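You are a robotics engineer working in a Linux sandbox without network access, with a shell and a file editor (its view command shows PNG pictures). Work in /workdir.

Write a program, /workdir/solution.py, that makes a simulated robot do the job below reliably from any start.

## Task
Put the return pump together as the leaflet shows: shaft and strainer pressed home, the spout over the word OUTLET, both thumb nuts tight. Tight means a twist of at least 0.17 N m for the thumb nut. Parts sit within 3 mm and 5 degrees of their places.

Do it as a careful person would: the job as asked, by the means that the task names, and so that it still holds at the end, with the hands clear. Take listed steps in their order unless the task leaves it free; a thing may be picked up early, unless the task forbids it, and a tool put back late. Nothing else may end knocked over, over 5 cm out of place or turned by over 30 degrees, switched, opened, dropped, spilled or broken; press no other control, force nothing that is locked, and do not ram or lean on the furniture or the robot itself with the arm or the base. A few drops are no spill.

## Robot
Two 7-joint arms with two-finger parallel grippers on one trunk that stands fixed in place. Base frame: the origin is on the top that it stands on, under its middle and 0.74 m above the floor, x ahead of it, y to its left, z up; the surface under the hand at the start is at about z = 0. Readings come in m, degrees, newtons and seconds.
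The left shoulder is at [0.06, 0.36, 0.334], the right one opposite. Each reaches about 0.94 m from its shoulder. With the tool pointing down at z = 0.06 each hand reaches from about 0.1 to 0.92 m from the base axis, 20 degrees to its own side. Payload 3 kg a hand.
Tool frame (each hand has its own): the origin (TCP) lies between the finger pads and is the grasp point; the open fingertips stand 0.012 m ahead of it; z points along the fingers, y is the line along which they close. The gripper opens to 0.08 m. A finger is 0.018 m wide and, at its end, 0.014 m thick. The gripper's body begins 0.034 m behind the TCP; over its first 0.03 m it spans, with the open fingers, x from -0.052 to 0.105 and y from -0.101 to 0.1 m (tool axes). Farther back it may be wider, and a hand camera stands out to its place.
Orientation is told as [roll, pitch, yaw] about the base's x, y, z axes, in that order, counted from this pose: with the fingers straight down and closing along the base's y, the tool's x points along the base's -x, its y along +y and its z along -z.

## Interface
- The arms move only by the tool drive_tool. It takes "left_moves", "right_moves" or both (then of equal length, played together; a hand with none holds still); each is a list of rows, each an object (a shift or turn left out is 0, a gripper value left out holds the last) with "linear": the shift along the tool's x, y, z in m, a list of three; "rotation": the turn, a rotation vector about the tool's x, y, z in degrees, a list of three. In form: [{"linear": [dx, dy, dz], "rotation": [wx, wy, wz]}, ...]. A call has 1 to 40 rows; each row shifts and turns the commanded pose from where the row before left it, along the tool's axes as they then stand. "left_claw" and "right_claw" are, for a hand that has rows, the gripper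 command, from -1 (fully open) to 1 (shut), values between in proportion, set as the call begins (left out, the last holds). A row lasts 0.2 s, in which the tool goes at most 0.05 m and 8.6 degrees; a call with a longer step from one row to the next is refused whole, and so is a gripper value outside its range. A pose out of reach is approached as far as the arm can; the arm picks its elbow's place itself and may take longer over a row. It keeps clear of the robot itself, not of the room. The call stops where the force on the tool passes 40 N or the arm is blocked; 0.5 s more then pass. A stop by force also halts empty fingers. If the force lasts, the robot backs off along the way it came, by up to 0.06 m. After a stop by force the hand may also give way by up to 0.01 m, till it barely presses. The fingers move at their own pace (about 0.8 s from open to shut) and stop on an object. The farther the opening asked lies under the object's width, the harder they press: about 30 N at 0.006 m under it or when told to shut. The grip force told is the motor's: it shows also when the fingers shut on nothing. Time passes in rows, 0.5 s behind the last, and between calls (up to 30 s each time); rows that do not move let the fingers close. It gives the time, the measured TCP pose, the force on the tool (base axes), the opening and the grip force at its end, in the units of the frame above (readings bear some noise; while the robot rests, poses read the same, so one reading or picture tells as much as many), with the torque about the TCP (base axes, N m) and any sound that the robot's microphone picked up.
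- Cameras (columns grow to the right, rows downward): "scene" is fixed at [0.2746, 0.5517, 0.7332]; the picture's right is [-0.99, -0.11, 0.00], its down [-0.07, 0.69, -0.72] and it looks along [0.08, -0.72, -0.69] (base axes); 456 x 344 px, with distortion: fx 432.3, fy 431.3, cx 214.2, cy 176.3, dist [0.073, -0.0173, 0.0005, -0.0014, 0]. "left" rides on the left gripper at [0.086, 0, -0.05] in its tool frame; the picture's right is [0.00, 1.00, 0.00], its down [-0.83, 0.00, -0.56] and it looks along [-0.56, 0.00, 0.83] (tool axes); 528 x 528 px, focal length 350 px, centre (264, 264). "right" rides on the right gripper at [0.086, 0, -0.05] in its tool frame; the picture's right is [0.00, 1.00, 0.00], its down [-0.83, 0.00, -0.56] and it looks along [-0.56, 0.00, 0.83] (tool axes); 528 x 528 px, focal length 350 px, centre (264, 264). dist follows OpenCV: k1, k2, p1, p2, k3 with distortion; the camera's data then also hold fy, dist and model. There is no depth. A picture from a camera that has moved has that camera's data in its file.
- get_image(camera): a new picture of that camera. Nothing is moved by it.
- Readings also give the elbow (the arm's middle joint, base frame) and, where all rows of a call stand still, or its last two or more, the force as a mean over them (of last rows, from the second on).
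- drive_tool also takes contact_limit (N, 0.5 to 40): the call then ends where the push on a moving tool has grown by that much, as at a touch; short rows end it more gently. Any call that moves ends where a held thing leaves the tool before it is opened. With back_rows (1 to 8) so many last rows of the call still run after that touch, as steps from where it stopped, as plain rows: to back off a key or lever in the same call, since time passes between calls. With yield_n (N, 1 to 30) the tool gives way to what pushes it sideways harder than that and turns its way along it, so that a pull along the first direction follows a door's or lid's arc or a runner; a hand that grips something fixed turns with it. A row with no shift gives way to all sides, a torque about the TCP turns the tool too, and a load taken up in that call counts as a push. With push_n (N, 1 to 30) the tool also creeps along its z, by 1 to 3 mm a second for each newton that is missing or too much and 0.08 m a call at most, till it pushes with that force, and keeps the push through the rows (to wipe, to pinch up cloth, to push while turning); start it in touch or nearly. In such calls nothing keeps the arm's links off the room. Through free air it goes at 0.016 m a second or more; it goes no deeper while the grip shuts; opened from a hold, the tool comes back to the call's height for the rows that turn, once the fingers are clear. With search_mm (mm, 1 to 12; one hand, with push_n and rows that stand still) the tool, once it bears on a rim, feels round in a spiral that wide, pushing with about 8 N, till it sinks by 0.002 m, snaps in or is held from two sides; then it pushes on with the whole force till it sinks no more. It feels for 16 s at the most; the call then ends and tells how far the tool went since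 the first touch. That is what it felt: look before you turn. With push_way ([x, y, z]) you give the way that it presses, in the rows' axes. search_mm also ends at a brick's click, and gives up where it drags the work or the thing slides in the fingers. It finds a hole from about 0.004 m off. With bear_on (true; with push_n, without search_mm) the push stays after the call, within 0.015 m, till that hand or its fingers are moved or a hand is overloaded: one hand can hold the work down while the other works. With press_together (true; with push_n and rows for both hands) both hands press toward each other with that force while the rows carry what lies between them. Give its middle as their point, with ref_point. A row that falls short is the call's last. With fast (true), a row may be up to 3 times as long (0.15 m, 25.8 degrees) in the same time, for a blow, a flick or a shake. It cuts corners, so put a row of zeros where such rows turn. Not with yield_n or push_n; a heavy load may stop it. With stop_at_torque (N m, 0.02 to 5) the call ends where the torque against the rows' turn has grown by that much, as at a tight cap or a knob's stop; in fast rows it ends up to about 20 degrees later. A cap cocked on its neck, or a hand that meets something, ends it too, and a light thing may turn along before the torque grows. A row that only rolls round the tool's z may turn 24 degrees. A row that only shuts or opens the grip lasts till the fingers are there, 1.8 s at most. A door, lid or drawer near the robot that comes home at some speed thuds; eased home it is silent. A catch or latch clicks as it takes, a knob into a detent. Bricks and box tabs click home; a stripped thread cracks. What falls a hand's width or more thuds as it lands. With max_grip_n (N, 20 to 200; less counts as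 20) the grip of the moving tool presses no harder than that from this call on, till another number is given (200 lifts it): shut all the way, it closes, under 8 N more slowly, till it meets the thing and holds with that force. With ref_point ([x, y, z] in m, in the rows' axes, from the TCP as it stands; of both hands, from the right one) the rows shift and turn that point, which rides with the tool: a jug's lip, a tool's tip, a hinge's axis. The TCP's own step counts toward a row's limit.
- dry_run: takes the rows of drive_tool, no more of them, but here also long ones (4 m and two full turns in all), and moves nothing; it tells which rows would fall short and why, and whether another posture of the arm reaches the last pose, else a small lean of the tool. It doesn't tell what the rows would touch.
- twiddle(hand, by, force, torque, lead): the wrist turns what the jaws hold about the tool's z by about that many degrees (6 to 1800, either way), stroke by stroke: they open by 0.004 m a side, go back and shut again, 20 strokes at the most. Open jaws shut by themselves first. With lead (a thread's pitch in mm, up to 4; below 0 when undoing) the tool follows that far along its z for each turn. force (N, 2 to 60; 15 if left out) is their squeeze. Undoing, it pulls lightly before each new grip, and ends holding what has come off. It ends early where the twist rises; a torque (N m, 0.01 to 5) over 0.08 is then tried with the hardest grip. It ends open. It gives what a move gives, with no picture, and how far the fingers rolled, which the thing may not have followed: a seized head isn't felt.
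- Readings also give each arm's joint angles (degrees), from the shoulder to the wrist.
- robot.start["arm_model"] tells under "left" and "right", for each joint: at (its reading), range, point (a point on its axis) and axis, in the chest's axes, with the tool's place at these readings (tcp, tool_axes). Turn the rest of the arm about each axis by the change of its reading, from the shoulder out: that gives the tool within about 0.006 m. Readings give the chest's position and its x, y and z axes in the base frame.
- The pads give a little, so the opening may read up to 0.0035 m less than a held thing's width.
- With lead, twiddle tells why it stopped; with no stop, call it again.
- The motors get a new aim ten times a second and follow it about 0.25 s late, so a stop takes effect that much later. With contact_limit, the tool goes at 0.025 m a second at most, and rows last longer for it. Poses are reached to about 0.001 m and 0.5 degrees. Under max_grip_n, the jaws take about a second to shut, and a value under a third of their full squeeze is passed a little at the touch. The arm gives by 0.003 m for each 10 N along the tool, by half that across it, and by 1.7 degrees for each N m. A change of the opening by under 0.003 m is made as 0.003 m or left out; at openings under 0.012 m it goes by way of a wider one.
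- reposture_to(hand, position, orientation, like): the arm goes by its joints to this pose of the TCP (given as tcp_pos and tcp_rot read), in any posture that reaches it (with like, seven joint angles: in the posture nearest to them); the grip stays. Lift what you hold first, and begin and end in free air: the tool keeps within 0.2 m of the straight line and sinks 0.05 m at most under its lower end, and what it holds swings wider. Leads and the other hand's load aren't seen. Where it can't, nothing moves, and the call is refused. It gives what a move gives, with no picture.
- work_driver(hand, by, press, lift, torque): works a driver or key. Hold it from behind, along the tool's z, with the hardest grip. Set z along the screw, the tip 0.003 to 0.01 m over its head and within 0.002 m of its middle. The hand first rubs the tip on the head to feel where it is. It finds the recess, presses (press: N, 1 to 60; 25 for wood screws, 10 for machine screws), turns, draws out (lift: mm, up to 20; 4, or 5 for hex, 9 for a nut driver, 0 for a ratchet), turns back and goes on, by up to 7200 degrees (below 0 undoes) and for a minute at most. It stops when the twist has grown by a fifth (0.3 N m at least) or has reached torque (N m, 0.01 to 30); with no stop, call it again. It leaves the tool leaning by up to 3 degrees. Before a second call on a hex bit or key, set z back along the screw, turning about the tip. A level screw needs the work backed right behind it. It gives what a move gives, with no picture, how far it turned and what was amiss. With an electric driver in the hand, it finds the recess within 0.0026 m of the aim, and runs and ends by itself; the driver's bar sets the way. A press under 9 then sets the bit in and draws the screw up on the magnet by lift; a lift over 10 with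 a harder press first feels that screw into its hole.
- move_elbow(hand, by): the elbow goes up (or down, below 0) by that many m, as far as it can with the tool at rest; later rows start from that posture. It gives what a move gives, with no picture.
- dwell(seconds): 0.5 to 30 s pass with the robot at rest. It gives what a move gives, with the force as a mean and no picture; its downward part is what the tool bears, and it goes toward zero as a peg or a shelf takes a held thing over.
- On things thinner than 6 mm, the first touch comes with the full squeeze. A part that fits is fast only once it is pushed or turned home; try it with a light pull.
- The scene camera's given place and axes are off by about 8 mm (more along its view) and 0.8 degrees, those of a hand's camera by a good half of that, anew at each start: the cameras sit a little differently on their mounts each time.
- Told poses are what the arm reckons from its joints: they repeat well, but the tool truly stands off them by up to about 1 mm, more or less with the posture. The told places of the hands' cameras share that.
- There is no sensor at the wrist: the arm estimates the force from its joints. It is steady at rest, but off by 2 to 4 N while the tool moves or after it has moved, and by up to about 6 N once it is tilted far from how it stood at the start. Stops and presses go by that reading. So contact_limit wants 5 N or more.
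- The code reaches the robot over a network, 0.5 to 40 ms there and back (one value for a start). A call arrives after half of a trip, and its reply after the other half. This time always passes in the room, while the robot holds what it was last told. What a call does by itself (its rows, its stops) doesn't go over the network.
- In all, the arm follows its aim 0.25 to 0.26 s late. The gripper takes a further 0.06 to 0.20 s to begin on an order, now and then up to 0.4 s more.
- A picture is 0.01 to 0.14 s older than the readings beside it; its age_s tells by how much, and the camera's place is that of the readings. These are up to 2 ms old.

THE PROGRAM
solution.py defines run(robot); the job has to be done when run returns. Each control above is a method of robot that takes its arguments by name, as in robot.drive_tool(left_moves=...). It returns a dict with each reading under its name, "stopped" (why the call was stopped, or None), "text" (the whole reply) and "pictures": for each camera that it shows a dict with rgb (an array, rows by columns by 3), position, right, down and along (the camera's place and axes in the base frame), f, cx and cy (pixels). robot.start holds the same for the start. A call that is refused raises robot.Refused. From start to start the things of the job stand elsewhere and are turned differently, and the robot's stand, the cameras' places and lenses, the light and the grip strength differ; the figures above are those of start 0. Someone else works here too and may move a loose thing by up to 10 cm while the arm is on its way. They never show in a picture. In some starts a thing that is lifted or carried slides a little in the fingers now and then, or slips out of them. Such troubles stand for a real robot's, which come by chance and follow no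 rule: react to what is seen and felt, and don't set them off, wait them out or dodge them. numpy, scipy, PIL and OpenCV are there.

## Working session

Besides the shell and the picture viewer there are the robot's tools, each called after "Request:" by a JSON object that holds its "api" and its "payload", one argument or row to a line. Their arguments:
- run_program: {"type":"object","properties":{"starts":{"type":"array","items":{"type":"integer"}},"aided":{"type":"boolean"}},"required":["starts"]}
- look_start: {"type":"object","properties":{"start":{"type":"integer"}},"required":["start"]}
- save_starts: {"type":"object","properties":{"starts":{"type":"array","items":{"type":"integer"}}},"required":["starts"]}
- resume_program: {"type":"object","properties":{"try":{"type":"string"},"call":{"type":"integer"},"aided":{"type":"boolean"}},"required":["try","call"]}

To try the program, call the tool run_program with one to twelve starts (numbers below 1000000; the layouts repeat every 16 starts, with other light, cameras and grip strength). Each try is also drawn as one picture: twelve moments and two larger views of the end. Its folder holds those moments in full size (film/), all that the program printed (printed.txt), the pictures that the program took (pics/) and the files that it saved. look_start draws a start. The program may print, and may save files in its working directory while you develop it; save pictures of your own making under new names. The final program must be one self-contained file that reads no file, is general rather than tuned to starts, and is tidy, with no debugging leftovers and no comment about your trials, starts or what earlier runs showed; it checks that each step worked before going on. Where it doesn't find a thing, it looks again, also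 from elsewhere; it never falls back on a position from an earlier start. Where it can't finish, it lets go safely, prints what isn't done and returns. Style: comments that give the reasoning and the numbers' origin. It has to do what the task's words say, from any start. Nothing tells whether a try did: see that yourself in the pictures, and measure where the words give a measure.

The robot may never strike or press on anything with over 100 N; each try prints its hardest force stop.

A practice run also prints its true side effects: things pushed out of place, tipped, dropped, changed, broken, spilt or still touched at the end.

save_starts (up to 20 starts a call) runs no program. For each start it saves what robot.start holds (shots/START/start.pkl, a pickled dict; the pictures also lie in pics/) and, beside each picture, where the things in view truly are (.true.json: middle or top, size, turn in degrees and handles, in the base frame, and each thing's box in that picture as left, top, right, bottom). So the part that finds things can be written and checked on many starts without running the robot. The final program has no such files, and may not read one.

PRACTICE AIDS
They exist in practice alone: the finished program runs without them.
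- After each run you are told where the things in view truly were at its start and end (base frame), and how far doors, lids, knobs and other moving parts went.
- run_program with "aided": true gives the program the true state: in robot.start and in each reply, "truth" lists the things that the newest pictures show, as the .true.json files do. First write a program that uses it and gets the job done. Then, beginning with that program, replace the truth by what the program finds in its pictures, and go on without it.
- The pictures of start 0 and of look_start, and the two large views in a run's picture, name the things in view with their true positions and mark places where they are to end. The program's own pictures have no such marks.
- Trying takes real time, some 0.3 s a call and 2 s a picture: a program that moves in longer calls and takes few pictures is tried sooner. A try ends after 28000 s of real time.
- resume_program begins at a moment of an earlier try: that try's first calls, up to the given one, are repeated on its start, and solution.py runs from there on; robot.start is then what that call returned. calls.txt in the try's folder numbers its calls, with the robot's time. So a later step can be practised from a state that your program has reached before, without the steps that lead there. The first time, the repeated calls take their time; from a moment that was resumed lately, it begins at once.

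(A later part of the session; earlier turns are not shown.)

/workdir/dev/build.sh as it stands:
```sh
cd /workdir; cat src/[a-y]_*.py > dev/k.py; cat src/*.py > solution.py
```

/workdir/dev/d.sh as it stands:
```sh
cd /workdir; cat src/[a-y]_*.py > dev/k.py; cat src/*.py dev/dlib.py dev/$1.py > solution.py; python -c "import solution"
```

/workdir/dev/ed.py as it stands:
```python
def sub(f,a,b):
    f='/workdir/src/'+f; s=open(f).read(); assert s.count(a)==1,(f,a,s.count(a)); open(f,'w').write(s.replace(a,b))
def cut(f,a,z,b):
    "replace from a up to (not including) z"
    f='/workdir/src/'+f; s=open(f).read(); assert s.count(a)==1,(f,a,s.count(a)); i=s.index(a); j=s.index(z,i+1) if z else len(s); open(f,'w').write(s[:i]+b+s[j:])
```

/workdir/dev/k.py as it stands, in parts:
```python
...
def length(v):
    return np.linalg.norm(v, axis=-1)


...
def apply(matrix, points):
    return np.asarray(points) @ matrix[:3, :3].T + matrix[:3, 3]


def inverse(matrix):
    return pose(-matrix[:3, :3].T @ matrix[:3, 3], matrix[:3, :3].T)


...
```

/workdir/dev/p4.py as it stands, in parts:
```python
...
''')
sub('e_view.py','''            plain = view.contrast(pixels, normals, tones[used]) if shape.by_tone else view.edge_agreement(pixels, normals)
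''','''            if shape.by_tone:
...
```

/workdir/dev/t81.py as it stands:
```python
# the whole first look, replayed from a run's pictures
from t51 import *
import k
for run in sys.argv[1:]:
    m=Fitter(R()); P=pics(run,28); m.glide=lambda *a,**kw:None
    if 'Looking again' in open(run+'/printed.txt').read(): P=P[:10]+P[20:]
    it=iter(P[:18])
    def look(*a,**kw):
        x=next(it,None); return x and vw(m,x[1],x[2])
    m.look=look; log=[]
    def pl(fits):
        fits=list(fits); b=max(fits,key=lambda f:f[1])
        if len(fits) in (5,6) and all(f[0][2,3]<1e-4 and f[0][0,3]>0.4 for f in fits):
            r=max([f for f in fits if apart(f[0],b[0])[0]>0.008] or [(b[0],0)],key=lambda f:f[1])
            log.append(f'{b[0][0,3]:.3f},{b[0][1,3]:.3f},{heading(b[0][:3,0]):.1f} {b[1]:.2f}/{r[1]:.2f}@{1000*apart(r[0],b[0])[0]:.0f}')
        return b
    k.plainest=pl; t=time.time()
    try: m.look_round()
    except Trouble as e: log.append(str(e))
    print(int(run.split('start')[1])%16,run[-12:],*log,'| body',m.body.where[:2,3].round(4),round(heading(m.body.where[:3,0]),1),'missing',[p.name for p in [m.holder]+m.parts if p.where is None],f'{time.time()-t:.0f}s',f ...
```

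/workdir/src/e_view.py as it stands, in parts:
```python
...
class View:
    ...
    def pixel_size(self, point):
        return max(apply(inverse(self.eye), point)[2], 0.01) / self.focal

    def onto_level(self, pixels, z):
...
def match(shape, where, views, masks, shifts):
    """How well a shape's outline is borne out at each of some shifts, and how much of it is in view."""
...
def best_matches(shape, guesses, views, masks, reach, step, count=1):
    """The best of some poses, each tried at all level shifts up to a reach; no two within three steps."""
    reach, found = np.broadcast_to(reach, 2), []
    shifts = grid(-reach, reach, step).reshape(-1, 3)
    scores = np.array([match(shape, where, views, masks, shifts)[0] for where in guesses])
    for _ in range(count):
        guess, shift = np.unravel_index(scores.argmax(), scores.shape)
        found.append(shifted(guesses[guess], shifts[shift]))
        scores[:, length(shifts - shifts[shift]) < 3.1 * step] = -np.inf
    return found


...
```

```bash
cd /workdir; sh dev/d.sh x5; cat dev/lg.sh; cat dev/dlib.py | head -120
```

```text
# compact log: lg.sh RUN [from-regex] [n] [width]
grep -v -E "^[0-9]+ [0-9]+ +(run|press|enter) |^ +(File|[~^]|self\.|m\.|return|raise|for )" runs/$1/log.txt | sed -e 's/np.float64//; s/array//; s/  */ /g; s/first thumb nut/nut1/; s/second thumb nut/nut2/; s/ tilt/ t/g; s/true-est/err/' | awk -v p="${2:-CHECKPOINT look}" '$0~p{f=1} f' | head -${3:-200} | cut -c1-${4:-170}
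# ---- dev wrappers
import pickle,time,os,traceback
np.set_printoptions(suppress=True,linewidth=190,precision=4)
def mmv(v): return (np.asarray(v)*1000).round(1)
class Dev:
    n=0; true=(); tag=''
    def log(s,*a):
        with open('log.txt','a') as f: print(s.n,round(s.now['time']),*a,file=f)
    def call(s,control,**a):
        try: r=super().call(control,**a)
        except Trouble as e: s.log('REFUSED',control,str(e)[:150]); raise
        s.n+=1
        if 'truth' in r and control=='get_image': s.true=r['truth']
        if control=='drive_tool':
            h='left' if 'left_moves' in a else 'right'
            if r['stopped'] or 'heard' in r or 'push_n' in a or s.tag: s.log('   ','!' if r['stopped'] or 'heard' in r else '',s.tag,h,mmv(s.tool(h)[:3,3]),'F',s.now.get(h+'_mean force') if h+'_mean force' in r else ('inst',s.now[h+'_force']),'T',s.now[h+'_torque'][2],'gap',s.gap(h),(r['stopped'] or '')[:90],r.get('heard',''),r['text'][-300:].replace('\n','|') if 'push_n' in a else '')
            if 'out of reach' in r['text']: s.log('   ! OOR',s.joints(h),[l[:200] for l in r['text'].split('\n') if 'reach' in l])
        elif control=='dry_run' and 'fall short' in r['text']: s.log('   dry',r['text'][26:200])
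        elif control=='reposture_to' and r['stopped']: s.log('   repost',r['stopped'])
        return r
    def picture(s,hand):
        v=super().picture(hand); s.shots=getattr(s,'shots',[])
        s.shots.append((hand,s.now['pictures'][hand],{k:x for k,x in s.now.items() if k not in('pictures','arm_model','text')},s.n)); return v
    def dump(s): pickle.dump(s.shots,open('shots.pkl','wb')); pickle.dump(getattr(s,'events',[]),open('events.pkl','wb'))
    def event(s,*a): s.events=getattr(s,"events",[])+[(s.n,len(getattr(s,"shots",[])))+copy.deepcopy(a)]
    def vs(s,part,where):
        c=apply(where,part.shape.middle)
        T=[t for t in s.true if part.name.split()[-1] in t['name']]
        if not T: return f'est {mmv(c)} no truth'
        t=min(T,key=lambda t:length(c-t['centre']))
        return f"est {mmv(c)} tilt {angle_between(where[:3,2],EZ):.1f} | true-est {mmv(t['centre']-c)} tilt {t['tilt']} z {t['foot_top_z']}"
    def choose(s,part,seat):
        p=super().choose(part,seat); s.log('PLAN',part.name,mmv(part.middle),p and (round(p.cost,1),p.hand,'tilt',round(angle_between(p.held[:3,2],-EZ)),'camera up' if (p.target@p.held)[2,0]>0 else 'camera down','w',round(p.width*1000),'sink'*(p.sink>0),'relay' if p.is_relay else '',mmv(p.target[:3,3]))); return p
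    def refit(s,part,where,views):
        w,sc=super().refit(part,where,views); s.log('  refit',part.name,round(sc,2),s.vs(part,w),'shot',len(s.shots)-1); s.event('refit',part.name,where,w); return w,sc
    def spot(s,part,views,lo,hi):
        r=super().spot(part,views,lo,hi); s.log('  spot',part.name,r and s.vs(part,part.where)); return r
    def seen_in_hand(s,part,plan,views):
        w,sc=super().seen_in_hand(part,plan,views); prior=s.tool(plan.hand)@inverse(plan.held); R=s.tool(plan.hand)[:3,:3]
        s.log('  inhand',len(views),round(sc,2),s.vs(part,w),'moved(tool)',mmv((w-prior)[:3,3]@R),(rotvec(w[:3,:3]@prior[:3,:3].T)@R).round(1),'pump',mmv((s.pump-s.body.where)[:3,3]),'shot',len(s.shots)-1)
        s.event('inhand',part.name,prior,w,len(views),s.pump); return w,sc
    def take(s,part,plan):
        try: return super().take(part,plan)
        finally: s.log('  TAKE gap',s.gap(plan.hand))
    def fingers(s,hand,opening,**o):
        r=super().fingers(hand,opening,**o)
        if opening==0 and not s.tag: s.log('  shut',hand,s.gap(hand),mmv(s.tool(hand)[:3,3]))
        return r
    def nuts_true(s): return [(t['centre'][2],t['tilt'],t.get('yaw')) for t in s.true if 'nut' in t['name'] or 'cover' in t['name']]
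    def run_down(s,nut):
        s.tag='run'
        try: return super().run_down(nut)
        except Trouble as e: s.log('TROUBLE',nut.name,e); raise
        finally: s.tag=''; s.log('RUNDOWN',nut.name,s.nuts_true()); s.checkpoint(f'{s.parts.index(nut)}d')
    def tighten(s,nut):
        s.tag='run'
        try: return super().tighten(nut)
        except Trouble as e: s.log('TROUBLE',nut.name,e); raise
        finally:
            s.tag=''
            if s.true: s.picture(s.hand_used)
            s.log('TIGHTEN',nut.name,s.nuts_true()); s.checkpoint(f't{len(s.tight)}')
    def felt_stroke(s,hand):
        t=super().felt_stroke(hand); s.hand_used=hand; s.log('  stroke',hand,'med',round(t,2)); return t
    def look_round(s):
        super().look_round(); s.checkpoint('look')
    def fit_part(s,part):
        super().fit_part(part); s.checkpoint(str(s.parts.index(part)))
    def seen_on_pump(s,part,views,guess,spread):
        w,sc=super().seen_on_pump(part,views,guess,spread); s.log('  onpump',part.name,len(views),round(sc,2),mmv((w-guess)[:3,3]),s.vs(part,s.body.where@w),'shot',len(s.shots)-1); s.event('onpump',part.name,guess,w); return w,sc
    def inspect(s,part,where,eye):
        s.log('  suspect',s.vs(part,where),'shot',len(s.shots)-1); r=super().inspect(part,where,eye); s.log('  INSPECT',part.name,round(r[0],2),s.vs(part,r[1]),'shot',len(s.shots)-1); return r
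    def enter(s,part,plan,aside):
        s.tag='enter'
        try: r=super().enter(part,plan,aside)
        finally: s.tag=''
        s.log('  ENTER',s.level(plan)<part.entered+12*MM*(part is s.ring),'aside',mmv(aside[:2]),'F',(s.force(plan.hand)-r).round(1),'level',mmv(s.level(plan)),'off',mmv((s.tool(plan.hand)-s.over_seat(part,plan,s.level(plan)))[:2,3])); return r
    def press(s,part,plan,free,friction=0.0):
        s.tag='press'
        try: r=super().press(part,plan,free,friction)
        finally: s.tag=''
        s.log('  PRESS',r,'level',mmv(s.level(plan))); return r
    def next_step(s,part):
        try: return super().next_step(part)
        except Trouble as e: s.log('TROUBLE',part.name,e,[f.name for f in traceback.extract_tb(e.__traceback__)][2:]); raise
    def recover(s,part):
        try: return super().recover(part)
        except Trouble as e: s.log('TROUBLE(rec)',part.name,e,[f.name for f in traceback.extract_tb(e.__traceback__)][2:]); raise
    def travel(s,hand,goal):
        if len(s.load[hand]): s.log('  CARRY from',mmv(s.tool(hand)[:3,3]),'floor',mmv(s.carry_floor))
        try: return super().travel(hand,goal)
        except Trouble as e:
            s.log('  TRAVELFAIL',hand,e,'goal',np.round(goal),'L',s.joints('left'),'R',s.joints('right')); s.event('travelfail',hand,goal,s.joints('left'),s.joints('right'),s.load); raise
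    def leg(s,hand,joints,halve=2):
        a=s.joints(hand)
        try: return super().leg(hand,joints,halve)
        finally:
            if len(s.load[hand]): s.log('    via',mmv(s.tool(hand)[:3,3]),'dq',np.abs(s.joints(hand)-joints).max().round())
            if np.abs(s.joints(hand)-joints).max()>12: s.log('  LEG',hand,halve,'from',a.round(),'to',joints.round(),'got',s.joints(hand).round(),'other',s.joints(other(hand)).round())
    def checkpoint(s,name):
        s.log('CHECKPOINT',name,'cpu',round(time.process_time()))
        pickle.dump(dict(things=[(t.where,t.last_seen,getattr(t,'placed',0)) for t in [s.body,s.holder]+s.parts],leaflet=s.leaflet,obs=[(p.normals,p.offsets,p.top) for p in s.obstacles['leaflet']],mounts={h:s.mounts[h].error for h in HANDS}),open(f'cp_{name}.pkl','wb')); s.dump()
    def restore(s,f):
        c=pickle.load(open(f,'rb')); s.shots=[]
        for t,(w,l,p) in zip([s.body,s.holder]+s.parts,c['things']): s.note(t,w); t.last_seen=l; t.placed=p
        s.leaflet=c['leaflet']; s.obstacles['leaflet']=[Convex(pose(),*o) for o in c['obs']]
        for h in HANDS: s.mounts[h].error=c['mounts'][h]; s.mounts[h].known=True
class Resumed:
    def __init__(s,robot): s.r=robot; s.start={**pickle.load(open('/workdir/shots/0/start.pkl','rb')),**robot.start}
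    def __getattr__(s,k): return getattr(s.r,k)
class D(Dev,Assembler): pass
```

Request:
{"api": "run_program", "payload": {
  "starts": [300,301,304,312,313,314,315,316,317,318,319,320],
  "aided": true
}}

```text
start 300: the program ran to its end; ended at 1651 s after 1025 calls; force stops 0; side effects: none; picture: runs/079_start300/film.png
truly, at the start (base frame, m): impeller middle [0.121, 0.223, 0.033], turned 70.0 degrees; orange seal ring middle [0.256, 0.188, 0.021], turned -124.0 degrees; blue pump cover middle [0.236, -0.506, 0.021], turned -141.0 degrees; ceramic shaft middle [0.308, 0.265, 0.051], turned -124.0 degrees; thumb nut middle [0.176, 0.056, 0.013], turned 164.0 degrees; thumb nut middle [0.279, -0.16, 0.013], turned -127.0 degrees; leaflet middle [0.557, 0.056, 0.133], turned -111.0 degrees; pump parts holder middle [0.275, 0.217, 0.014], turned -124.0 degrees
truly, at the end (base frame, m): blue pump cover middle [0.274, -0.02, 0.109], turned -90.0 degrees; thumb nut middle [0.29, 0.026, 0.111], turned 66.0 degrees; thumb nut middle [0.29, -0.066, 0.111], turned -159.0 degrees; intake strainer middle [0.29, -0.02, 0.138], turned -71.0 degrees; leaflet middle [0.557, 0.056, 0.133], turned -111.0 degrees; pump parts holder middle [0.275, 0.217, 0.014], turned -124.0 degrees
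impeller: the right hand did not arrive: stopped in row 5 (right hand): the held thing left the tool; the commanded pose is now the measured one
cover: the right hand did not arrive: stopped in row 8 (right hand): the held thing left the tool; the commanded pose is now the measured one
strainer: the left hand did not arrive: stopped in row 4 (left hand): the held thing left the tool; the commanded pose is now the measured one
done

start 301: the program did not end by itself; ended at 129 s after 87 calls; force stops 0; side effects: none; picture: runs/079_start301/film.png
truly, at the start (base frame, m): impeller middle [0.258, 0.355, 0.033], turned 124.0 degrees; orange seal ring middle [0.184, 0.492, 0.021], turned -129.0 degrees; blue pump cover middle [0.251, -0.29, 0.021], turned -99.0 degrees; ceramic shaft middle [0.242, 0.565, 0.051], turned -129.0 degrees; thumb nut middle [0.415, 0.064, 0.013], turned 104.0 degrees; intake strainer middle [0.375, -0.112, 0.018], turned 34.0 degrees; leaflet middle [0.591, 0.268, 0.133], turned -97.0 degrees
truly, at the end (base frame, m): impeller middle [0.258, 0.355, 0.033], turned 124.0 degrees; orange seal ring middle [0.184, 0.492, 0.021], turned -129.0 degrees; blue pump cover middle [0.251, -0.29, 0.021], turned -99.0 degrees; ceramic shaft middle [0.242, 0.565, 0.051], turned -129.0 degrees; thumb nut middle [0.415, 0.064, 0.013], turned 104.0 degrees; thumb nut middle [0.097, 0.125, 0.013], turned 43.0 degrees; intake strainer middle [0.375, -0.112, 0.018], turned 34.0 degrees; leaflet middle [0.591, 0.268, 0.133], turned -97.0 degrees; pump parts holder middle [0.205, 0.52, 0.014], turned -129.0 degrees

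start 304: the program did not end by itself; ended at 133 s after 88 calls; force stops 0; side effects: none; picture: runs/079_start304/film.png
truly, at the start (base frame, m): impeller middle [0.296, 0.044, 0.033], turned -42.0 degrees; orange seal ring middle [0.145, 0.077, 0.021], turned -74.0 degrees; blue pump cover middle [0.142, -0.193, 0.021], turned 61.0 degrees; ceramic shaft middle [0.119, 0.166, 0.051], turned -74.0 degrees; thumb nut middle [0.285, -0.353, 0.013], turned 62.0 degrees; thumb nut middle [0.237, -0.427, 0.013], turned 158.0 degrees; intake strainer middle [0.447, -0.345, 0.018], turned 138.0 degrees; leaflet middle [0.577, -0.037, 0.133], turned -106.0 degrees
truly, at the end (base frame, m): impeller middle [0.296, 0.044, 0.033], turned -42.0 degrees; orange seal ring middle [0.145, 0.077, 0.021], turned -74.0 degrees; blue pump cover middle [0.142, -0.193, 0.021], turned 61.0 degrees; ceramic shaft middle [0.119, 0.166, 0.051], turned -74.0 degrees; thumb nut middle [0.285, -0.353, 0.013], turned 62.0 degrees; thumb nut middle [0.237, -0.427, 0.013], turned 158.0 degrees; intake strainer middle [0.447, -0.345, 0.018], turned 138.0 degrees; pump parts holder middle [0.135, 0.11, 0.014], turned -74.0 degrees; leaflet middle [0.577, -0.037, 0.133], turned -106.0 degrees

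start 312: the program ran to its end; ended at 1449 s after 990 calls; force stops 0; side effects: none; picture: runs/079_start312/film.png
truly, at the start (base frame, m): impeller middle [0.072, 0.196, 0.033], turned -87.0 degrees; orange seal ring middle [0.184, 0.201, 0.021], turned -75.0 degrees; blue pump cover middle [0.342, -0.436, 0.021], turned -163.0 degrees; thumb nut middle [0.158, -0.215, 0.013], turned 54.0 degrees; thumb nut middle [0.355, -0.187, 0.013], turned 105.0 degrees; intake strainer middle [0.338, -0.129, 0.018], turned -6.0 degrees; leaflet middle [0.553, -0.038, 0.133], turned -70.0 degrees
truly, at the end (base frame, m): blue pump cover middle [0.275, -0.019, 0.109], turned -90.0 degrees; thumb nut middle [0.29, -0.066, 0.111], turned -174.0 degrees; thumb nut middle [0.29, 0.026, 0.111], turned 67.0 degrees; intake strainer middle [0.291, -0.019, 0.138], turned 91.0 degrees; leaflet middle [0.553, -0.038, 0.133], turned -70.0 degrees; pump parts holder middle [0.176, 0.235, 0.014], turned -75.0 degrees
strainer: the left hand did not arrive: stopped in row 7 (left hand): the held thing left the tool; the commanded pose is now the measured one
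done

start 313: the program did not end by itself; ended at 139 s after 92 calls; force stops 0; side effects: none; picture: runs/079_start313/film.png
truly, at the start (base frame, m): impeller middle [0.118, -0.134, 0.033], turned 91.0 degrees; orange seal ring middle [0.166, 0.077, 0.021], turned -77.0 degrees; blue pump cover middle [0.288, -0.634, 0.021], turned -84.0 degrees; ceramic shaft middle [0.144, 0.168, 0.051], turned -77.0 degrees; thumb nut middle [0.423, -0.126, 0.013], turned -90.0 degrees; thumb nut middle [0.24, -0.372, 0.013], turned -4.0 degrees; intake strainer middle [0.372, -0.494, 0.018], turned 12.0 degrees; leaflet middle [0.653, -0.169, 0.133], turned -100.0 degrees
truly, at the end (base frame, m): impeller middle [0.118, -0.134, 0.033], turned 91.0 degrees; orange seal ring middle [0.166, 0.077, 0.021], turned -77.0 degrees; blue pump cover middle [0.288, -0.634, 0.021], turned -84.0 degrees; thumb nut middle [0.423, -0.126, 0.013], turned -90.0 degrees; thumb nut middle [0.24, -0.372, 0.013], turned -4.0 degrees; intake strainer middle [0.372, -0.494, 0.018], turned 12.0 degrees; leaflet middle [0.653, -0.169, 0.133], turned -100.0 degrees; pump parts holder middle [0.157, 0.111, 0.014], turned -77.0 degrees

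start 314: the program ran to its end; ended at 1353 s after 869 calls; force stops 0; side effects: none; picture: runs/079_start314/film.png
truly, at the start (base frame, m): impeller middle [0.13, 0.189, 0.033], turned -171.0 degrees; orange seal ring middle [0.268, 0.167, 0.021], turned -70.0 degrees; blue pump cover middle [0.362, -0.246, 0.021], turned 170.0 degrees; ceramic shaft middle [0.236, 0.254, 0.051], turned -70.0 degrees; thumb nut middle [0.235, -0.33, 0.013], turned 140.0 degrees; thumb nut middle [0.256, -0.389, 0.013], turned -138.0 degrees; intake strainer middle [0.237, -0.255, 0.018], turned 132.0 degrees; leaflet middle [0.563, 0.057, 0.133], turned -81.0 degrees
truly, at the end (base frame, m): blue pump cover middle [0.274, -0.02, 0.109], turned -90.0 degrees; thumb nut middle [0.29, 0.026, 0.111], turned 35.0 degrees; thumb nut middle [0.29, -0.066, 0.111], turned -131.0 degrees; intake strainer middle [0.291, -0.02, 0.138], turned 9.0 degrees; leaflet middle [0.563, 0.057, 0.133], turned -81.0 degrees; pump parts holder middle [0.256, 0.2, 0.014], turned -70.0 degrees
done

start 315: the program did not end by itself; ended at 142 s after 93 calls; force stops 0; side effects: none; picture: runs/079_start315/film.png
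truly, at the start (base frame, m): impeller middle [0.468, -0.223, 0.033], turned -6.0 degrees; orange seal ring middle [0.246, 0.218, 0.021], turned -79.0 degrees; blue pump cover middle [0.063, -0.153, 0.021], turned 85.0 degrees; ceramic shaft middle [0.228, 0.309, 0.051], turned -79.0 degrees; thumb nut middle [0.206, -0.078, 0.013], turned -158.0 degrees; thumb nut middle [0.265, -0.286, 0.013], turned -90.0 degrees; intake strainer middle [0.23, -0.519, 0.018], turned 178.0 degrees; leaflet middle [0.642, -0.2, 0.133], turned -94.0 degrees
truly, at the end (base frame, m): impeller middle [0.468, -0.223, 0.033], turned -6.0 degrees; orange seal ring middle [0.246, 0.218, 0.021], turned -79.0 degrees; blue pump cover middle [0.063, -0.153, 0.021], turned 85.0 degrees; ceramic shaft middle [0.228, 0.309, 0.051], turned -79.0 degrees; thumb nut middle [0.206, -0.078, 0.013], turned -158.0 degrees; thumb nut middle [0.265, -0.286, 0.013], turned -90.0 degrees; intake strainer middle [0.23, -0.519, 0.018], turned 178.0 degrees; leaflet middle [0.642, -0.2, 0.133], turned -94.0 degrees; pump parts holder middle [0.239, 0.252, 0.014], turned -79.0 degrees

start 316: the program ran to its end; ended at 1395 s after 954 calls; force stops 0; side effects: none; picture: runs/079_start316/film.png
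truly, at the start (base frame, m): impeller middle [0.121, 0.223, 0.033], turned 70.0 degrees; orange seal ring middle [0.256, 0.188, 0.021], turned -124.0 degrees; blue pump cover middle [0.236, -0.506, 0.021], turned -141.0 degrees; ceramic shaft middle [0.308, 0.265, 0.051], turned -124.0 degrees; thumb nut middle [0.176, 0.056, 0.013], turned 164.0 degrees; thumb nut middle [0.279, -0.16, 0.013], turned -127.0 degrees; intake strainer middle [0.125, -0.114, 0.018], turned -16.0 degrees; leaflet middle [0.557, 0.055, 0.133], turned -111.0 degrees
truly, at the end (base frame, m): blue pump cover middle [0.274, -0.02, 0.109], turned -90.0 degrees; thumb nut middle [0.29, -0.066, 0.111], turned -125.0 degrees; thumb nut middle [0.29, 0.026, 0.111], turned 75.0 degrees; intake strainer middle [0.291, -0.02, 0.138], turned 149.0 degrees; leaflet middle [0.557, 0.055, 0.133], turned -111.0 degrees; pump parts holder middle [0.276, 0.217, 0.014], turned -124.0 degrees
strainer: the left hand did not arrive: stopped in row 6 (left hand): the held thing left the tool; the commanded pose is now the measured one
strainer: the left hand did not arrive: stopped in row 12 (left hand): the held thing left the tool; the commanded pose is now the measured one
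done

start 317: the program ran to its end; ended at 1290 s after 896 calls; force stops 0; side effects: none; picture: runs/079_start317/film.png
truly, at the start (base frame, m): impeller middle [0.258, 0.355, 0.033], turned 124.0 degrees; orange seal ring middle [0.184, 0.492, 0.021], turned -129.0 degrees; blue pump cover middle [0.251, -0.29, 0.021], turned -99.0 degrees; ceramic shaft middle [0.242, 0.565, 0.051], turned -129.0 degrees; thumb nut middle [0.415, 0.064, 0.013], turned 104.0 degrees; thumb nut middle [0.097, 0.125, 0.013], turned 43.0 degrees; pump parts holder middle [0.205, 0.52, 0.014], turned -129.0 degrees
truly, at the end (base frame, m): orange seal ring middle [0.29, 0.181, 0.086], turned 117.0 degrees; blue pump cover middle [0.274, 0.179, 0.109], turned -90.0 degrees; thumb nut middle [0.29, 0.226, 0.111], turned 80.0 degrees; thumb nut middle [0.29, 0.134, 0.111], turned -161.0 degrees; intake strainer middle [0.291, 0.179, 0.138], turned 74.0 degrees; leaflet middle [0.591, 0.268, 0.133], turned -97.0 degrees; pump parts holder middle [0.206, 0.52, 0.014], turned -129.0 degrees
strainer: the right hand did not arrive: stopped in row 4 (right hand): the held thing left the tool; the commanded pose is now the measured one
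done

start 318: the program ran to its end; ended at 1299 s after 896 calls; force stops 0; side effects: none; picture: runs/079_start318/film.png
truly, at the start (base frame, m): impeller middle [0.215, -0.104, 0.033], turned -82.0 degrees; blue pump cover middle [0.394, -0.188, 0.021], turned 44.0 degrees; thumb nut middle [0.397, -0.052, 0.013], turned -42.0 degrees; thumb nut middle [0.131, -0.233, 0.013], turned -83.0 degrees; intake strainer middle [0.266, -0.349, 0.018], turned -121.0 degrees; leaflet middle [0.608, -0.14, 0.133], turned -92.0 degrees
truly, at the end (base frame, m): blue pump cover middle [0.274, -0.02, 0.109], turned -90.0 degrees; thumb nut middle [0.29, 0.026, 0.111], turned 57.0 degrees; thumb nut middle [0.29, -0.066, 0.111], turned -110.0 degrees; intake strainer middle [0.29, -0.02, 0.138], turned -38.0 degrees; pump parts holder middle [0.197, 0.209, 0.014], turned -57.0 degrees; leaflet middle [0.608, -0.14, 0.133], turned -92.0 degrees
done

start 319: the program did not end by itself; ended at 128 s after 89 calls; force stops 0; side effects: none; picture: runs/079_start319/film.png
truly, at the start (base frame, m): impeller middle [0.108, 0.229, 0.033], turned 89.0 degrees; orange seal ring middle [0.33, 0.409, 0.021], turned -111.0 degrees; blue pump cover middle [0.408, 0.198, 0.021], turned -141.0 degrees; ceramic shaft middle [0.363, 0.496, 0.051], turned -111.0 degrees; thumb nut middle [0.25, -0.091, 0.013], turned 24.0 degrees; thumb nut middle [0.142, 0.134, 0.013], turned 65.0 degrees; intake strainer middle [0.371, -0.389, 0.018], turned 16.0 degrees; leaflet middle [0.65, 0.101, 0.133], turned -101.0 degrees; pump parts holder middle [0.342, 0.442, 0.014], turned -111.0 degrees
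truly, at the end (base frame, m): impeller middle [0.108, 0.229, 0.033], turned 89.0 degrees; orange seal ring middle [0.33, 0.409, 0.021], turned -111.0 degrees; blue pump cover middle [0.408, 0.198, 0.021], turned -141.0 degrees; ceramic shaft middle [0.363, 0.496, 0.051], turned -111.0 degrees; thumb nut middle [0.25, -0.091, 0.013], turned 24.0 degrees; thumb nut middle [0.142, 0.134, 0.013], turned 65.0 degrees; leaflet middle [0.65, 0.101, 0.133], turned -101.0 degrees; pump parts holder middle [0.342, 0.442, 0.014], turned -111.0 degrees

start 320: the program ran to its end; ended at 1506 s after 950 calls; force stops 0; side effects: none; picture: runs/079_start320/film.png
truly, at the start (base frame, m): impeller middle [0.296, 0.044, 0.033], turned -42.0 degrees; orange seal ring middle [0.145, 0.077, 0.021], turned -74.0 degrees; blue pump cover middle [0.142, -0.193, 0.021], turned 61.0 degrees; thumb nut middle [0.285, -0.353, 0.013], turned 62.0 degrees; thumb nut middle [0.237, -0.427, 0.013], turned 158.0 degrees; intake strainer middle [0.447, -0.345, 0.018], turned 138.0 degrees; leaflet middle [0.577, -0.037, 0.133], turned -106.0 degrees
truly, at the end (base frame, m): impeller middle [0.29, -0.12, 0.073], turned 84.0 degrees; orange seal ring middle [0.29, -0.12, 0.086], turned -30.0 degrees; blue pump cover middle [0.275, -0.121, 0.109], turned -90.0 degrees; ceramic shaft middle [0.29, -0.12, 0.071], turned -20.0 degrees; thumb nut middle [0.29, -0.074, 0.111], turned 73.0 degrees; thumb nut middle [0.29, -0.166, 0.111], turned -136.0 degrees; intake strainer middle [0.291, -0.121, 0.138], turned 20.0 degrees; leaflet middle [0.577, -0.037, 0.133], turned -106.0 degrees; pump parts holder middle [0.135, 0.11, 0.014], turned -74.0 degrees
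impeller: it does not show on its seat
done
```

```bash
cd /workdir; for s in 301 304 313 315 319; do echo "== $s"; ls runs/079_start$s | tr '\n' ' '; cat runs/079_start$s/printed.txt; tail -3 runs/079_start$s/log.txt | cut -c1-150; tail -2 runs/079_start$s/calls.txt; done; grep -H "CHECKPOINT look" runs/079*/log.txt runs/077*/log.txt; free -m; nproc; uptime
```

```text
== 301
calls.txt film film.png pics printed.txt solution.py 86 129.3 s drive_tool
87 129.3 s get_image
== 304
calls.txt film film.png log.txt pics printed.txt solution.py 50 78   LEG left 2 from [-38.  -4.   8. 129.  10.  54.  46.] to [ 10.   2.   6. 131.  15.  46.  68.] got [-12.   2.  28. 131.  14.  46.  69.] other [-
68 101   LEG left 2 from [ 65.   3.  -2. 137.   0.  38. -12.] to [ 25.  -1.  -1. 134.   0.  46.  -9.] got [ 43.  -1. -19. 134.  -0.  46.  -8.] other [
87 133.4 s drive_tool
88 133.4 s get_image
== 313
calls.txt film film.png pics printed.txt solution.py 91 138.7 s drive_tool
92 138.7 s get_image
== 315
calls.txt film film.png log.txt pics printed.txt solution.py 51 79   LEG left 2 from [-34.  -4.   4. 129.  10.  54.  46.] to [ 11.   2.   6. 130.  15.  46.  68.] got [ -9.   2.  25. 130.  14.  46.  69.] other [-
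69 102   LEG left 2 from [ 65.   4.  -2. 137.   0.  38. -12.] to [ 25.  -1.  -1. 134.   0.  46.  -9.] got [ 43.  -1. -19. 134.  -0.  46.  -8.] other [
92 141.5 s drive_tool
93 141.6 s get_image
== 319
calls.txt film film.png log.txt pics printed.txt solution.py 71 107   LEG right 2 from [-45.  -8.   2. 126.   4.  65.  12.] to [  6.  -0.   2. 128.   7.  60.  25.] got [ -8.  -0.  16. 128.   8.  59.  25.] other 
88 128.2 s drive_tool
89 128.2 s get_image
runs/079_start300/log.txt:88 128 CHECKPOINT look cpu 91
runs/079_start312/log.txt:89 132 CHECKPOINT look cpu 78
runs/079_start314/log.txt:90 125 CHECKPOINT look cpu 84
runs/079_start316/log.txt:89 126 CHECKPOINT look cpu 80
runs/079_start317/log.txt:87 122 CHECKPOINT look cpu 83
runs/079_start318/log.txt:88 129 CHECKPOINT look cpu 79
runs/079_start320/log.txt:88 128 CHECKPOINT look cpu 96
runs/077_start201/log.txt:91 129 CHECKPOINT look cpu 40
runs/077_start203/log.txt:88 121 CHECKPOINT look cpu 40
runs/077_start204/log.txt:89 122 CHECKPOINT look cpu 40
runs/077_start205/log.txt:86 122 CHECKPOINT look cpu 39
runs/077_start209/log.txt:88 122 CHECKPOINT look cpu 38
runs/077_start211/log.txt:87 124 CHECKPOINT look cpu 38
runs/077_start212/log.txt:88 123 CHECKPOINT look cpu 37
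runs/077_start214/log.txt:62 79 CHECKPOINT look cpu 32
runs/077_start215/log.txt:91 126 CHECKPOINT look cpu 37
runs/077_start216/log.txt:91 128 CHECKPOINT look cpu 38
runs/077_start217/log.txt:92 133 CHECKPOINT look cpu 41
runs/077_start218/log.txt:89 126 CHECKPOINT look cpu 39
               total        used        free      shared  buff/cache   available
Mem:            3984         298        3753          13         112        3686
Swap:              0           0           0
2
 03:00:49 up 1 day, 17:41,  0 users,  load average: 0.00, 0.00, 0.18tail: cannot open 'runs/079_start301/log.txt' for reading: No such file or directory
tail: cannot open 'runs/079_start313/log.txt' for reading: No such file or directory
```

```bash
cd /workdir/dev; python3 - <<'E'
from ed import *
sub('e_view.py','''        return max(apply(inverse(self.eye), point)[2], 0.01) / self.focal
''','''        """What a pixel covers at a point; for one far outside the picture, about what it would cover inside."""
        local = apply(inverse(self.eye), point)
        return max(local[2], length(local) / 2, 0.01) / self.focal
''')
E
sed -i "s/s.log('CHECKPOINT',name,'cpu',round(time.process_time()))/s.log('CHECKPOINT',name,'cpu',round(time.process_time()),'MB',__import__('resource').getrusage(0).ru_maxrss\/\/1024)/" dlib.py; grep -n "CHECKPOINT" dlib.py; sh build.sh; cd /workdir/dev; cat > t83.py <<'E'
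import resource,sys,runpy,time,k
def mb(): return resource.getrusage(0).ru_maxrss//1024
def wrap(name):
    f=getattr(k.Watcher,name)
    def g(s,*a,**kw):
        t=time.time(); r=f(s,*a,**kw); print('  ',name,getattr(a[0],'name',''),f'{time.time()-t:.1f}s',mb(),'MB'); return r
    setattr(k.Watcher,name,g)
for n in ('find_leaflet','find_body','spot'): wrap(n)
print('start',mb())
sys.argv=['t81.py']+sys.argv[1:]
runpy.run_path('t81.py',run_name='__main__')
E
python3 t83.py ../runs/079_start313
```

```text
101:        s.log('CHECKPOINT',name,'cpu',round(time.process_time()),'MB',__import__('resource').getrusage(0).ru_maxrss//1024)
start 79
   find_leaflet  4.5s 215 MB
   find_body  5.2s 253 MB
   find_leaflet  11.0s 340 MB
   spot shaft 4.1s 340 MB
   spot seal ring 2.8s 340 MB
   spot cover 0.7s 340 MB
   spot impeller 2.7s 340 MB
   spot strainer 1.0s 340 MB
   spot first thumb nut 3.7s 340 MB
   spot second thumb nut 3.7s 340 MB
9 079_start313 0.657,-0.167,-98.4 0.73/0.50@28 0.656,-0.169,-99.2 0.92/0.53@97 | body [ 0.29   -0.2202] -90.0 missing ['impeller'] 39s
```

```bash
cd /workdir/dev; python3 - <<'E'
from ed import *
sub('e_view.py','''    scores = np.array([match(shape, where, views, masks, shifts)[0] for where in guesses])
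''','''    batches = np.array_split(shifts, len(shifts) // 500 + 1)  # all at once would take too much memory
    scores = np.array([np.hstack([match(shape, where, views, masks, batch)[0] for batch in batches])
                       for where in guesses])
''')
E
sh build.sh; cd /workdir/dev; python3 t83.py ../runs/079_start313; python3 t83.py ../runs/079_start301; python3 t83.py ../runs/079_start300 | tail -1;  grep -H "CHECKPOINT" ../runs/079_start300/log.txt
```

```text
start 78
   find_leaflet  4.1s 183 MB
   find_body  4.9s 253 MB
   find_leaflet  10.2s 276 MB
   spot shaft 4.1s 277 MB
   spot seal ring 2.7s 282 MB
   spot cover 0.7s 282 MB
   spot impeller 2.7s 304 MB
   spot strainer 1.0s 304 MB
   spot first thumb nut 3.9s 314 MB
   spot second thumb nut 3.9s 314 MB
9 079_start313 0.657,-0.167,-98.4 0.73/0.50@28 0.656,-0.169,-99.2 0.92/0.53@97 | body [ 0.29   -0.2202] -90.0 missing ['impeller'] 38s
start 78
   find_leaflet  4.7s 183 MB
   find_body  4.9s 253 MB
   find_leaflet  11.2s 275 MB
   spot shaft 3.8s 275 MB
   spot seal ring 2.7s 275 MB
   spot cover 0.8s 275 MB
   spot impeller 2.7s 289 MB
   spot strainer 1.1s 298 MB
   spot first thumb nut 3.3s 298 MB
   spot second thumb nut 3.3s 306 MB
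13 079_start301 0.593,0.270,-97.9 0.80/0.65@99 0.592,0.268,-97.6 0.84/0.57@109 | body [0.2897 0.1805] -90.0 missing [] 39s
12 079_start300 0.558,0.055,-110.8 0.75/0.49@97 | body [ 0.291  -0.0192] -89.9 missing [] 43s
../runs/079_start300/log.txt:88 128 CHECKPOINT look cpu 91
../runs/079_start300/log.txt:140 219 CHECKPOINT 0 cpu 94
../runs/079_start300/log.txt:238 391 CHECKPOINT 1 cpu 107
../runs/079_start300/log.txt:270 439 CHECKPOINT 2 cpu 113
../runs/079_start300/log.txt:347 578 CHECKPOINT 3 cpu 127
../runs/079_start300/log.txt:439 718 CHECKPOINT 4 cpu 140
../runs/079_start300/log.txt:531 892 CHECKPOINT 4d cpu 141
../runs/079_start300/log.txt:617 1027 CHECKPOINT 5 cpu 152
../runs/079_start300/log.txt:708 1199 CHECKPOINT 5d cpu 153
../runs/079_start300/log.txt:780 1294 CHECKPOINT t0 cpu 154
../runs/079_start300/log.txt:839 1374 CHECKPOINT t1 cpu 154
../runs/079_start300/log.txt:885 1436 CHECKPOINT t2 cpu 155
../runs/079_start300/log.txt:1021 1646 CHECKPOINT 6 cpu 168
```

```bash
cd /workdir; sh dev/d.sh x5; grep -H "TROUBLE\|TRAVELFAIL\|REFUSED" runs/079*/log.txt | cut -c6-200; echo; grep -h "stroke" runs/079*/log.txt | awk '{printf "%s ", $NF} END{print ""}'; grep -H "LEG" runs/079*/log.txt | wc -l
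```

```text
079_start300/log.txt:153 240 TROUBLE impeller the right hand did not arrive: stopped in row 5 (right hand): the held thing left the tool; the commanded pose is now the measured one ['take', 'take
079_start300/log.txt:286 468   TRAVELFAIL right the right hand did not arrive: stopped in row 8 (right hand): the held thing left the tool; the commanded pose is now the measured one goal [ 44.  
079_start300/log.txt:286 468 TROUBLE cover the right hand did not arrive: stopped in row 8 (right hand): the held thing left the tool; the commanded pose is now the measured one ['mount', 'carry'
079_start300/log.txt:931 1507   TRAVELFAIL left the left hand did not arrive: stopped in row 4 (left hand): the held thing left the tool; the commanded pose is now the measured one goal [  20.   
079_start300/log.txt:931 1507 TROUBLE strainer the left hand did not arrive: stopped in row 4 (left hand): the held thing left the tool; the commanded pose is now the measured one ['mount', 'carr
079_start312/log.txt:518 816   TRAVELFAIL right no clear way for the right arm goal [  34.   -7.  -18.  133.   19.   71. -137.] L [ 60.7  40.3  11.1  93.2 -22.6 106.4 -10.9] R [-147.9  -15.2   -2
079_start312/log.txt:518 816   TRAVELFAIL right no clear way for the right arm goal [  10.   10.   -0.  124.   28.   80. -149.] L [ 60.7  40.3  11.1  93.2 -22.6 106.4 -10.9] R [-147.9  -15.2   -2
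079_start312/log.txt:518 816   TRAVELFAIL right no clear way for the right arm goal [  43.    5.  -19.  118.   18.   78. -149.] L [ 60.7  40.3  11.1  93.2 -22.6 106.4 -10.9] R [-147.9  -15.2   -2
079_start312/log.txt:558 880   TRAVELFAIL right no clear way for the right arm goal [  31.   -6.  -15.  132.   20.   71. -137.] L [ 60.4  40.2  11.1  93.6 -23.3 106.4 -10.8] R [-147.8  -15.2   -2
079_start312/log.txt:558 880   TRAVELFAIL right no clear way for the right arm goal [  13.   10.   -4.  123.   28.   80. -149.] L [ 60.4  40.2  11.1  93.6 -23.3 106.4 -10.8] R [-147.8  -15.2   -2
079_start312/log.txt:558 880   TRAVELFAIL right no clear way for the right arm goal [  45.    6.  -22.  117.   18.   79. -149.] L [ 60.4  40.2  11.1  93.6 -23.3 106.4 -10.8] R [-147.8  -15.2   -2
079_start312/log.txt:920 1359 TROUBLE strainer the left hand did not arrive: stopped in row 7 (left hand): the held thing left the tool; the commanded pose is now the measured one ['take', 'take'
079_start316/log.txt:469 745 REFUSED reposture_to reposture_to was refused: it found no way there; nothing moved
079_start316/log.txt:820 1193 TROUBLE strainer the left hand did not arrive: stopped in row 6 (left hand): the held thing left the tool; the commanded pose is now the measured one ['take', 'take'
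079_start316/log.txt:851 1262   TRAVELFAIL left the left hand did not arrive: stopped in row 12 (left hand): the held thing left the tool; the commanded pose is now the measured one goal [ 88.  3
079_start316/log.txt:851 1262 TROUBLE strainer the left hand did not arrive: stopped in row 12 (left hand): the held thing left the tool; the commanded pose is now the measured one ['set_down', '
079_start317/log.txt:834 1217   TRAVELFAIL right the right hand did not arrive: stopped in row 4 (right hand): the held thing left the tool; the commanded pose is now the measured one goal [  35.
079_start317/log.txt:834 1217 TROUBLE strainer the right hand did not arrive: stopped in row 4 (right hand): the held thing left the tool; the commanded pose is now the measured one ['mount', 'ca
079_start320/log.txt:114 166   TRAVELFAIL left no clear way for the left arm goal [ 86. -15.  -6. 155. -44.  33.  91.] L [-91.9 -15.   -2.6 125.   -0.9  70.    0.9] R [ 43.5  -5.1  -0.6 146.8   6
079_start320/log.txt:242 390 TROUBLE impeller it does not show on its seat ['confirm']

0.04 0.05 0.17 0.41 0.24 0.07 0.12 0.45 0.33 0.07 0.36 0.32 0.18 0.15 0.28 0.43 0.44 0.15 0.35 0.48 0.19 0.47 0.45 0.04 0.01 0.11 0.29 0.28 0.06 0.11 0.32 0.28 -0.0 0.26 0.25 -0.06 -0.07 0.04 0.23 0.2 -0.07 0.07 0.2 0.17 -0.08 0.23 0.19 0.08 0.03 0.11 0.31 0.32 0.06 0.18 0.32 0.27 0.06 0.33 0.29 -0.15 -0.11 -0.02 0.02 0.04 -0.15 -0.06 0.12 0.14 -0.14 0.1 0.12 -0.05 -0.06 0.01 0.23 0.24 -0.07 0.07 0.28 0.21 -0.07 0.23 0.28 
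50
```

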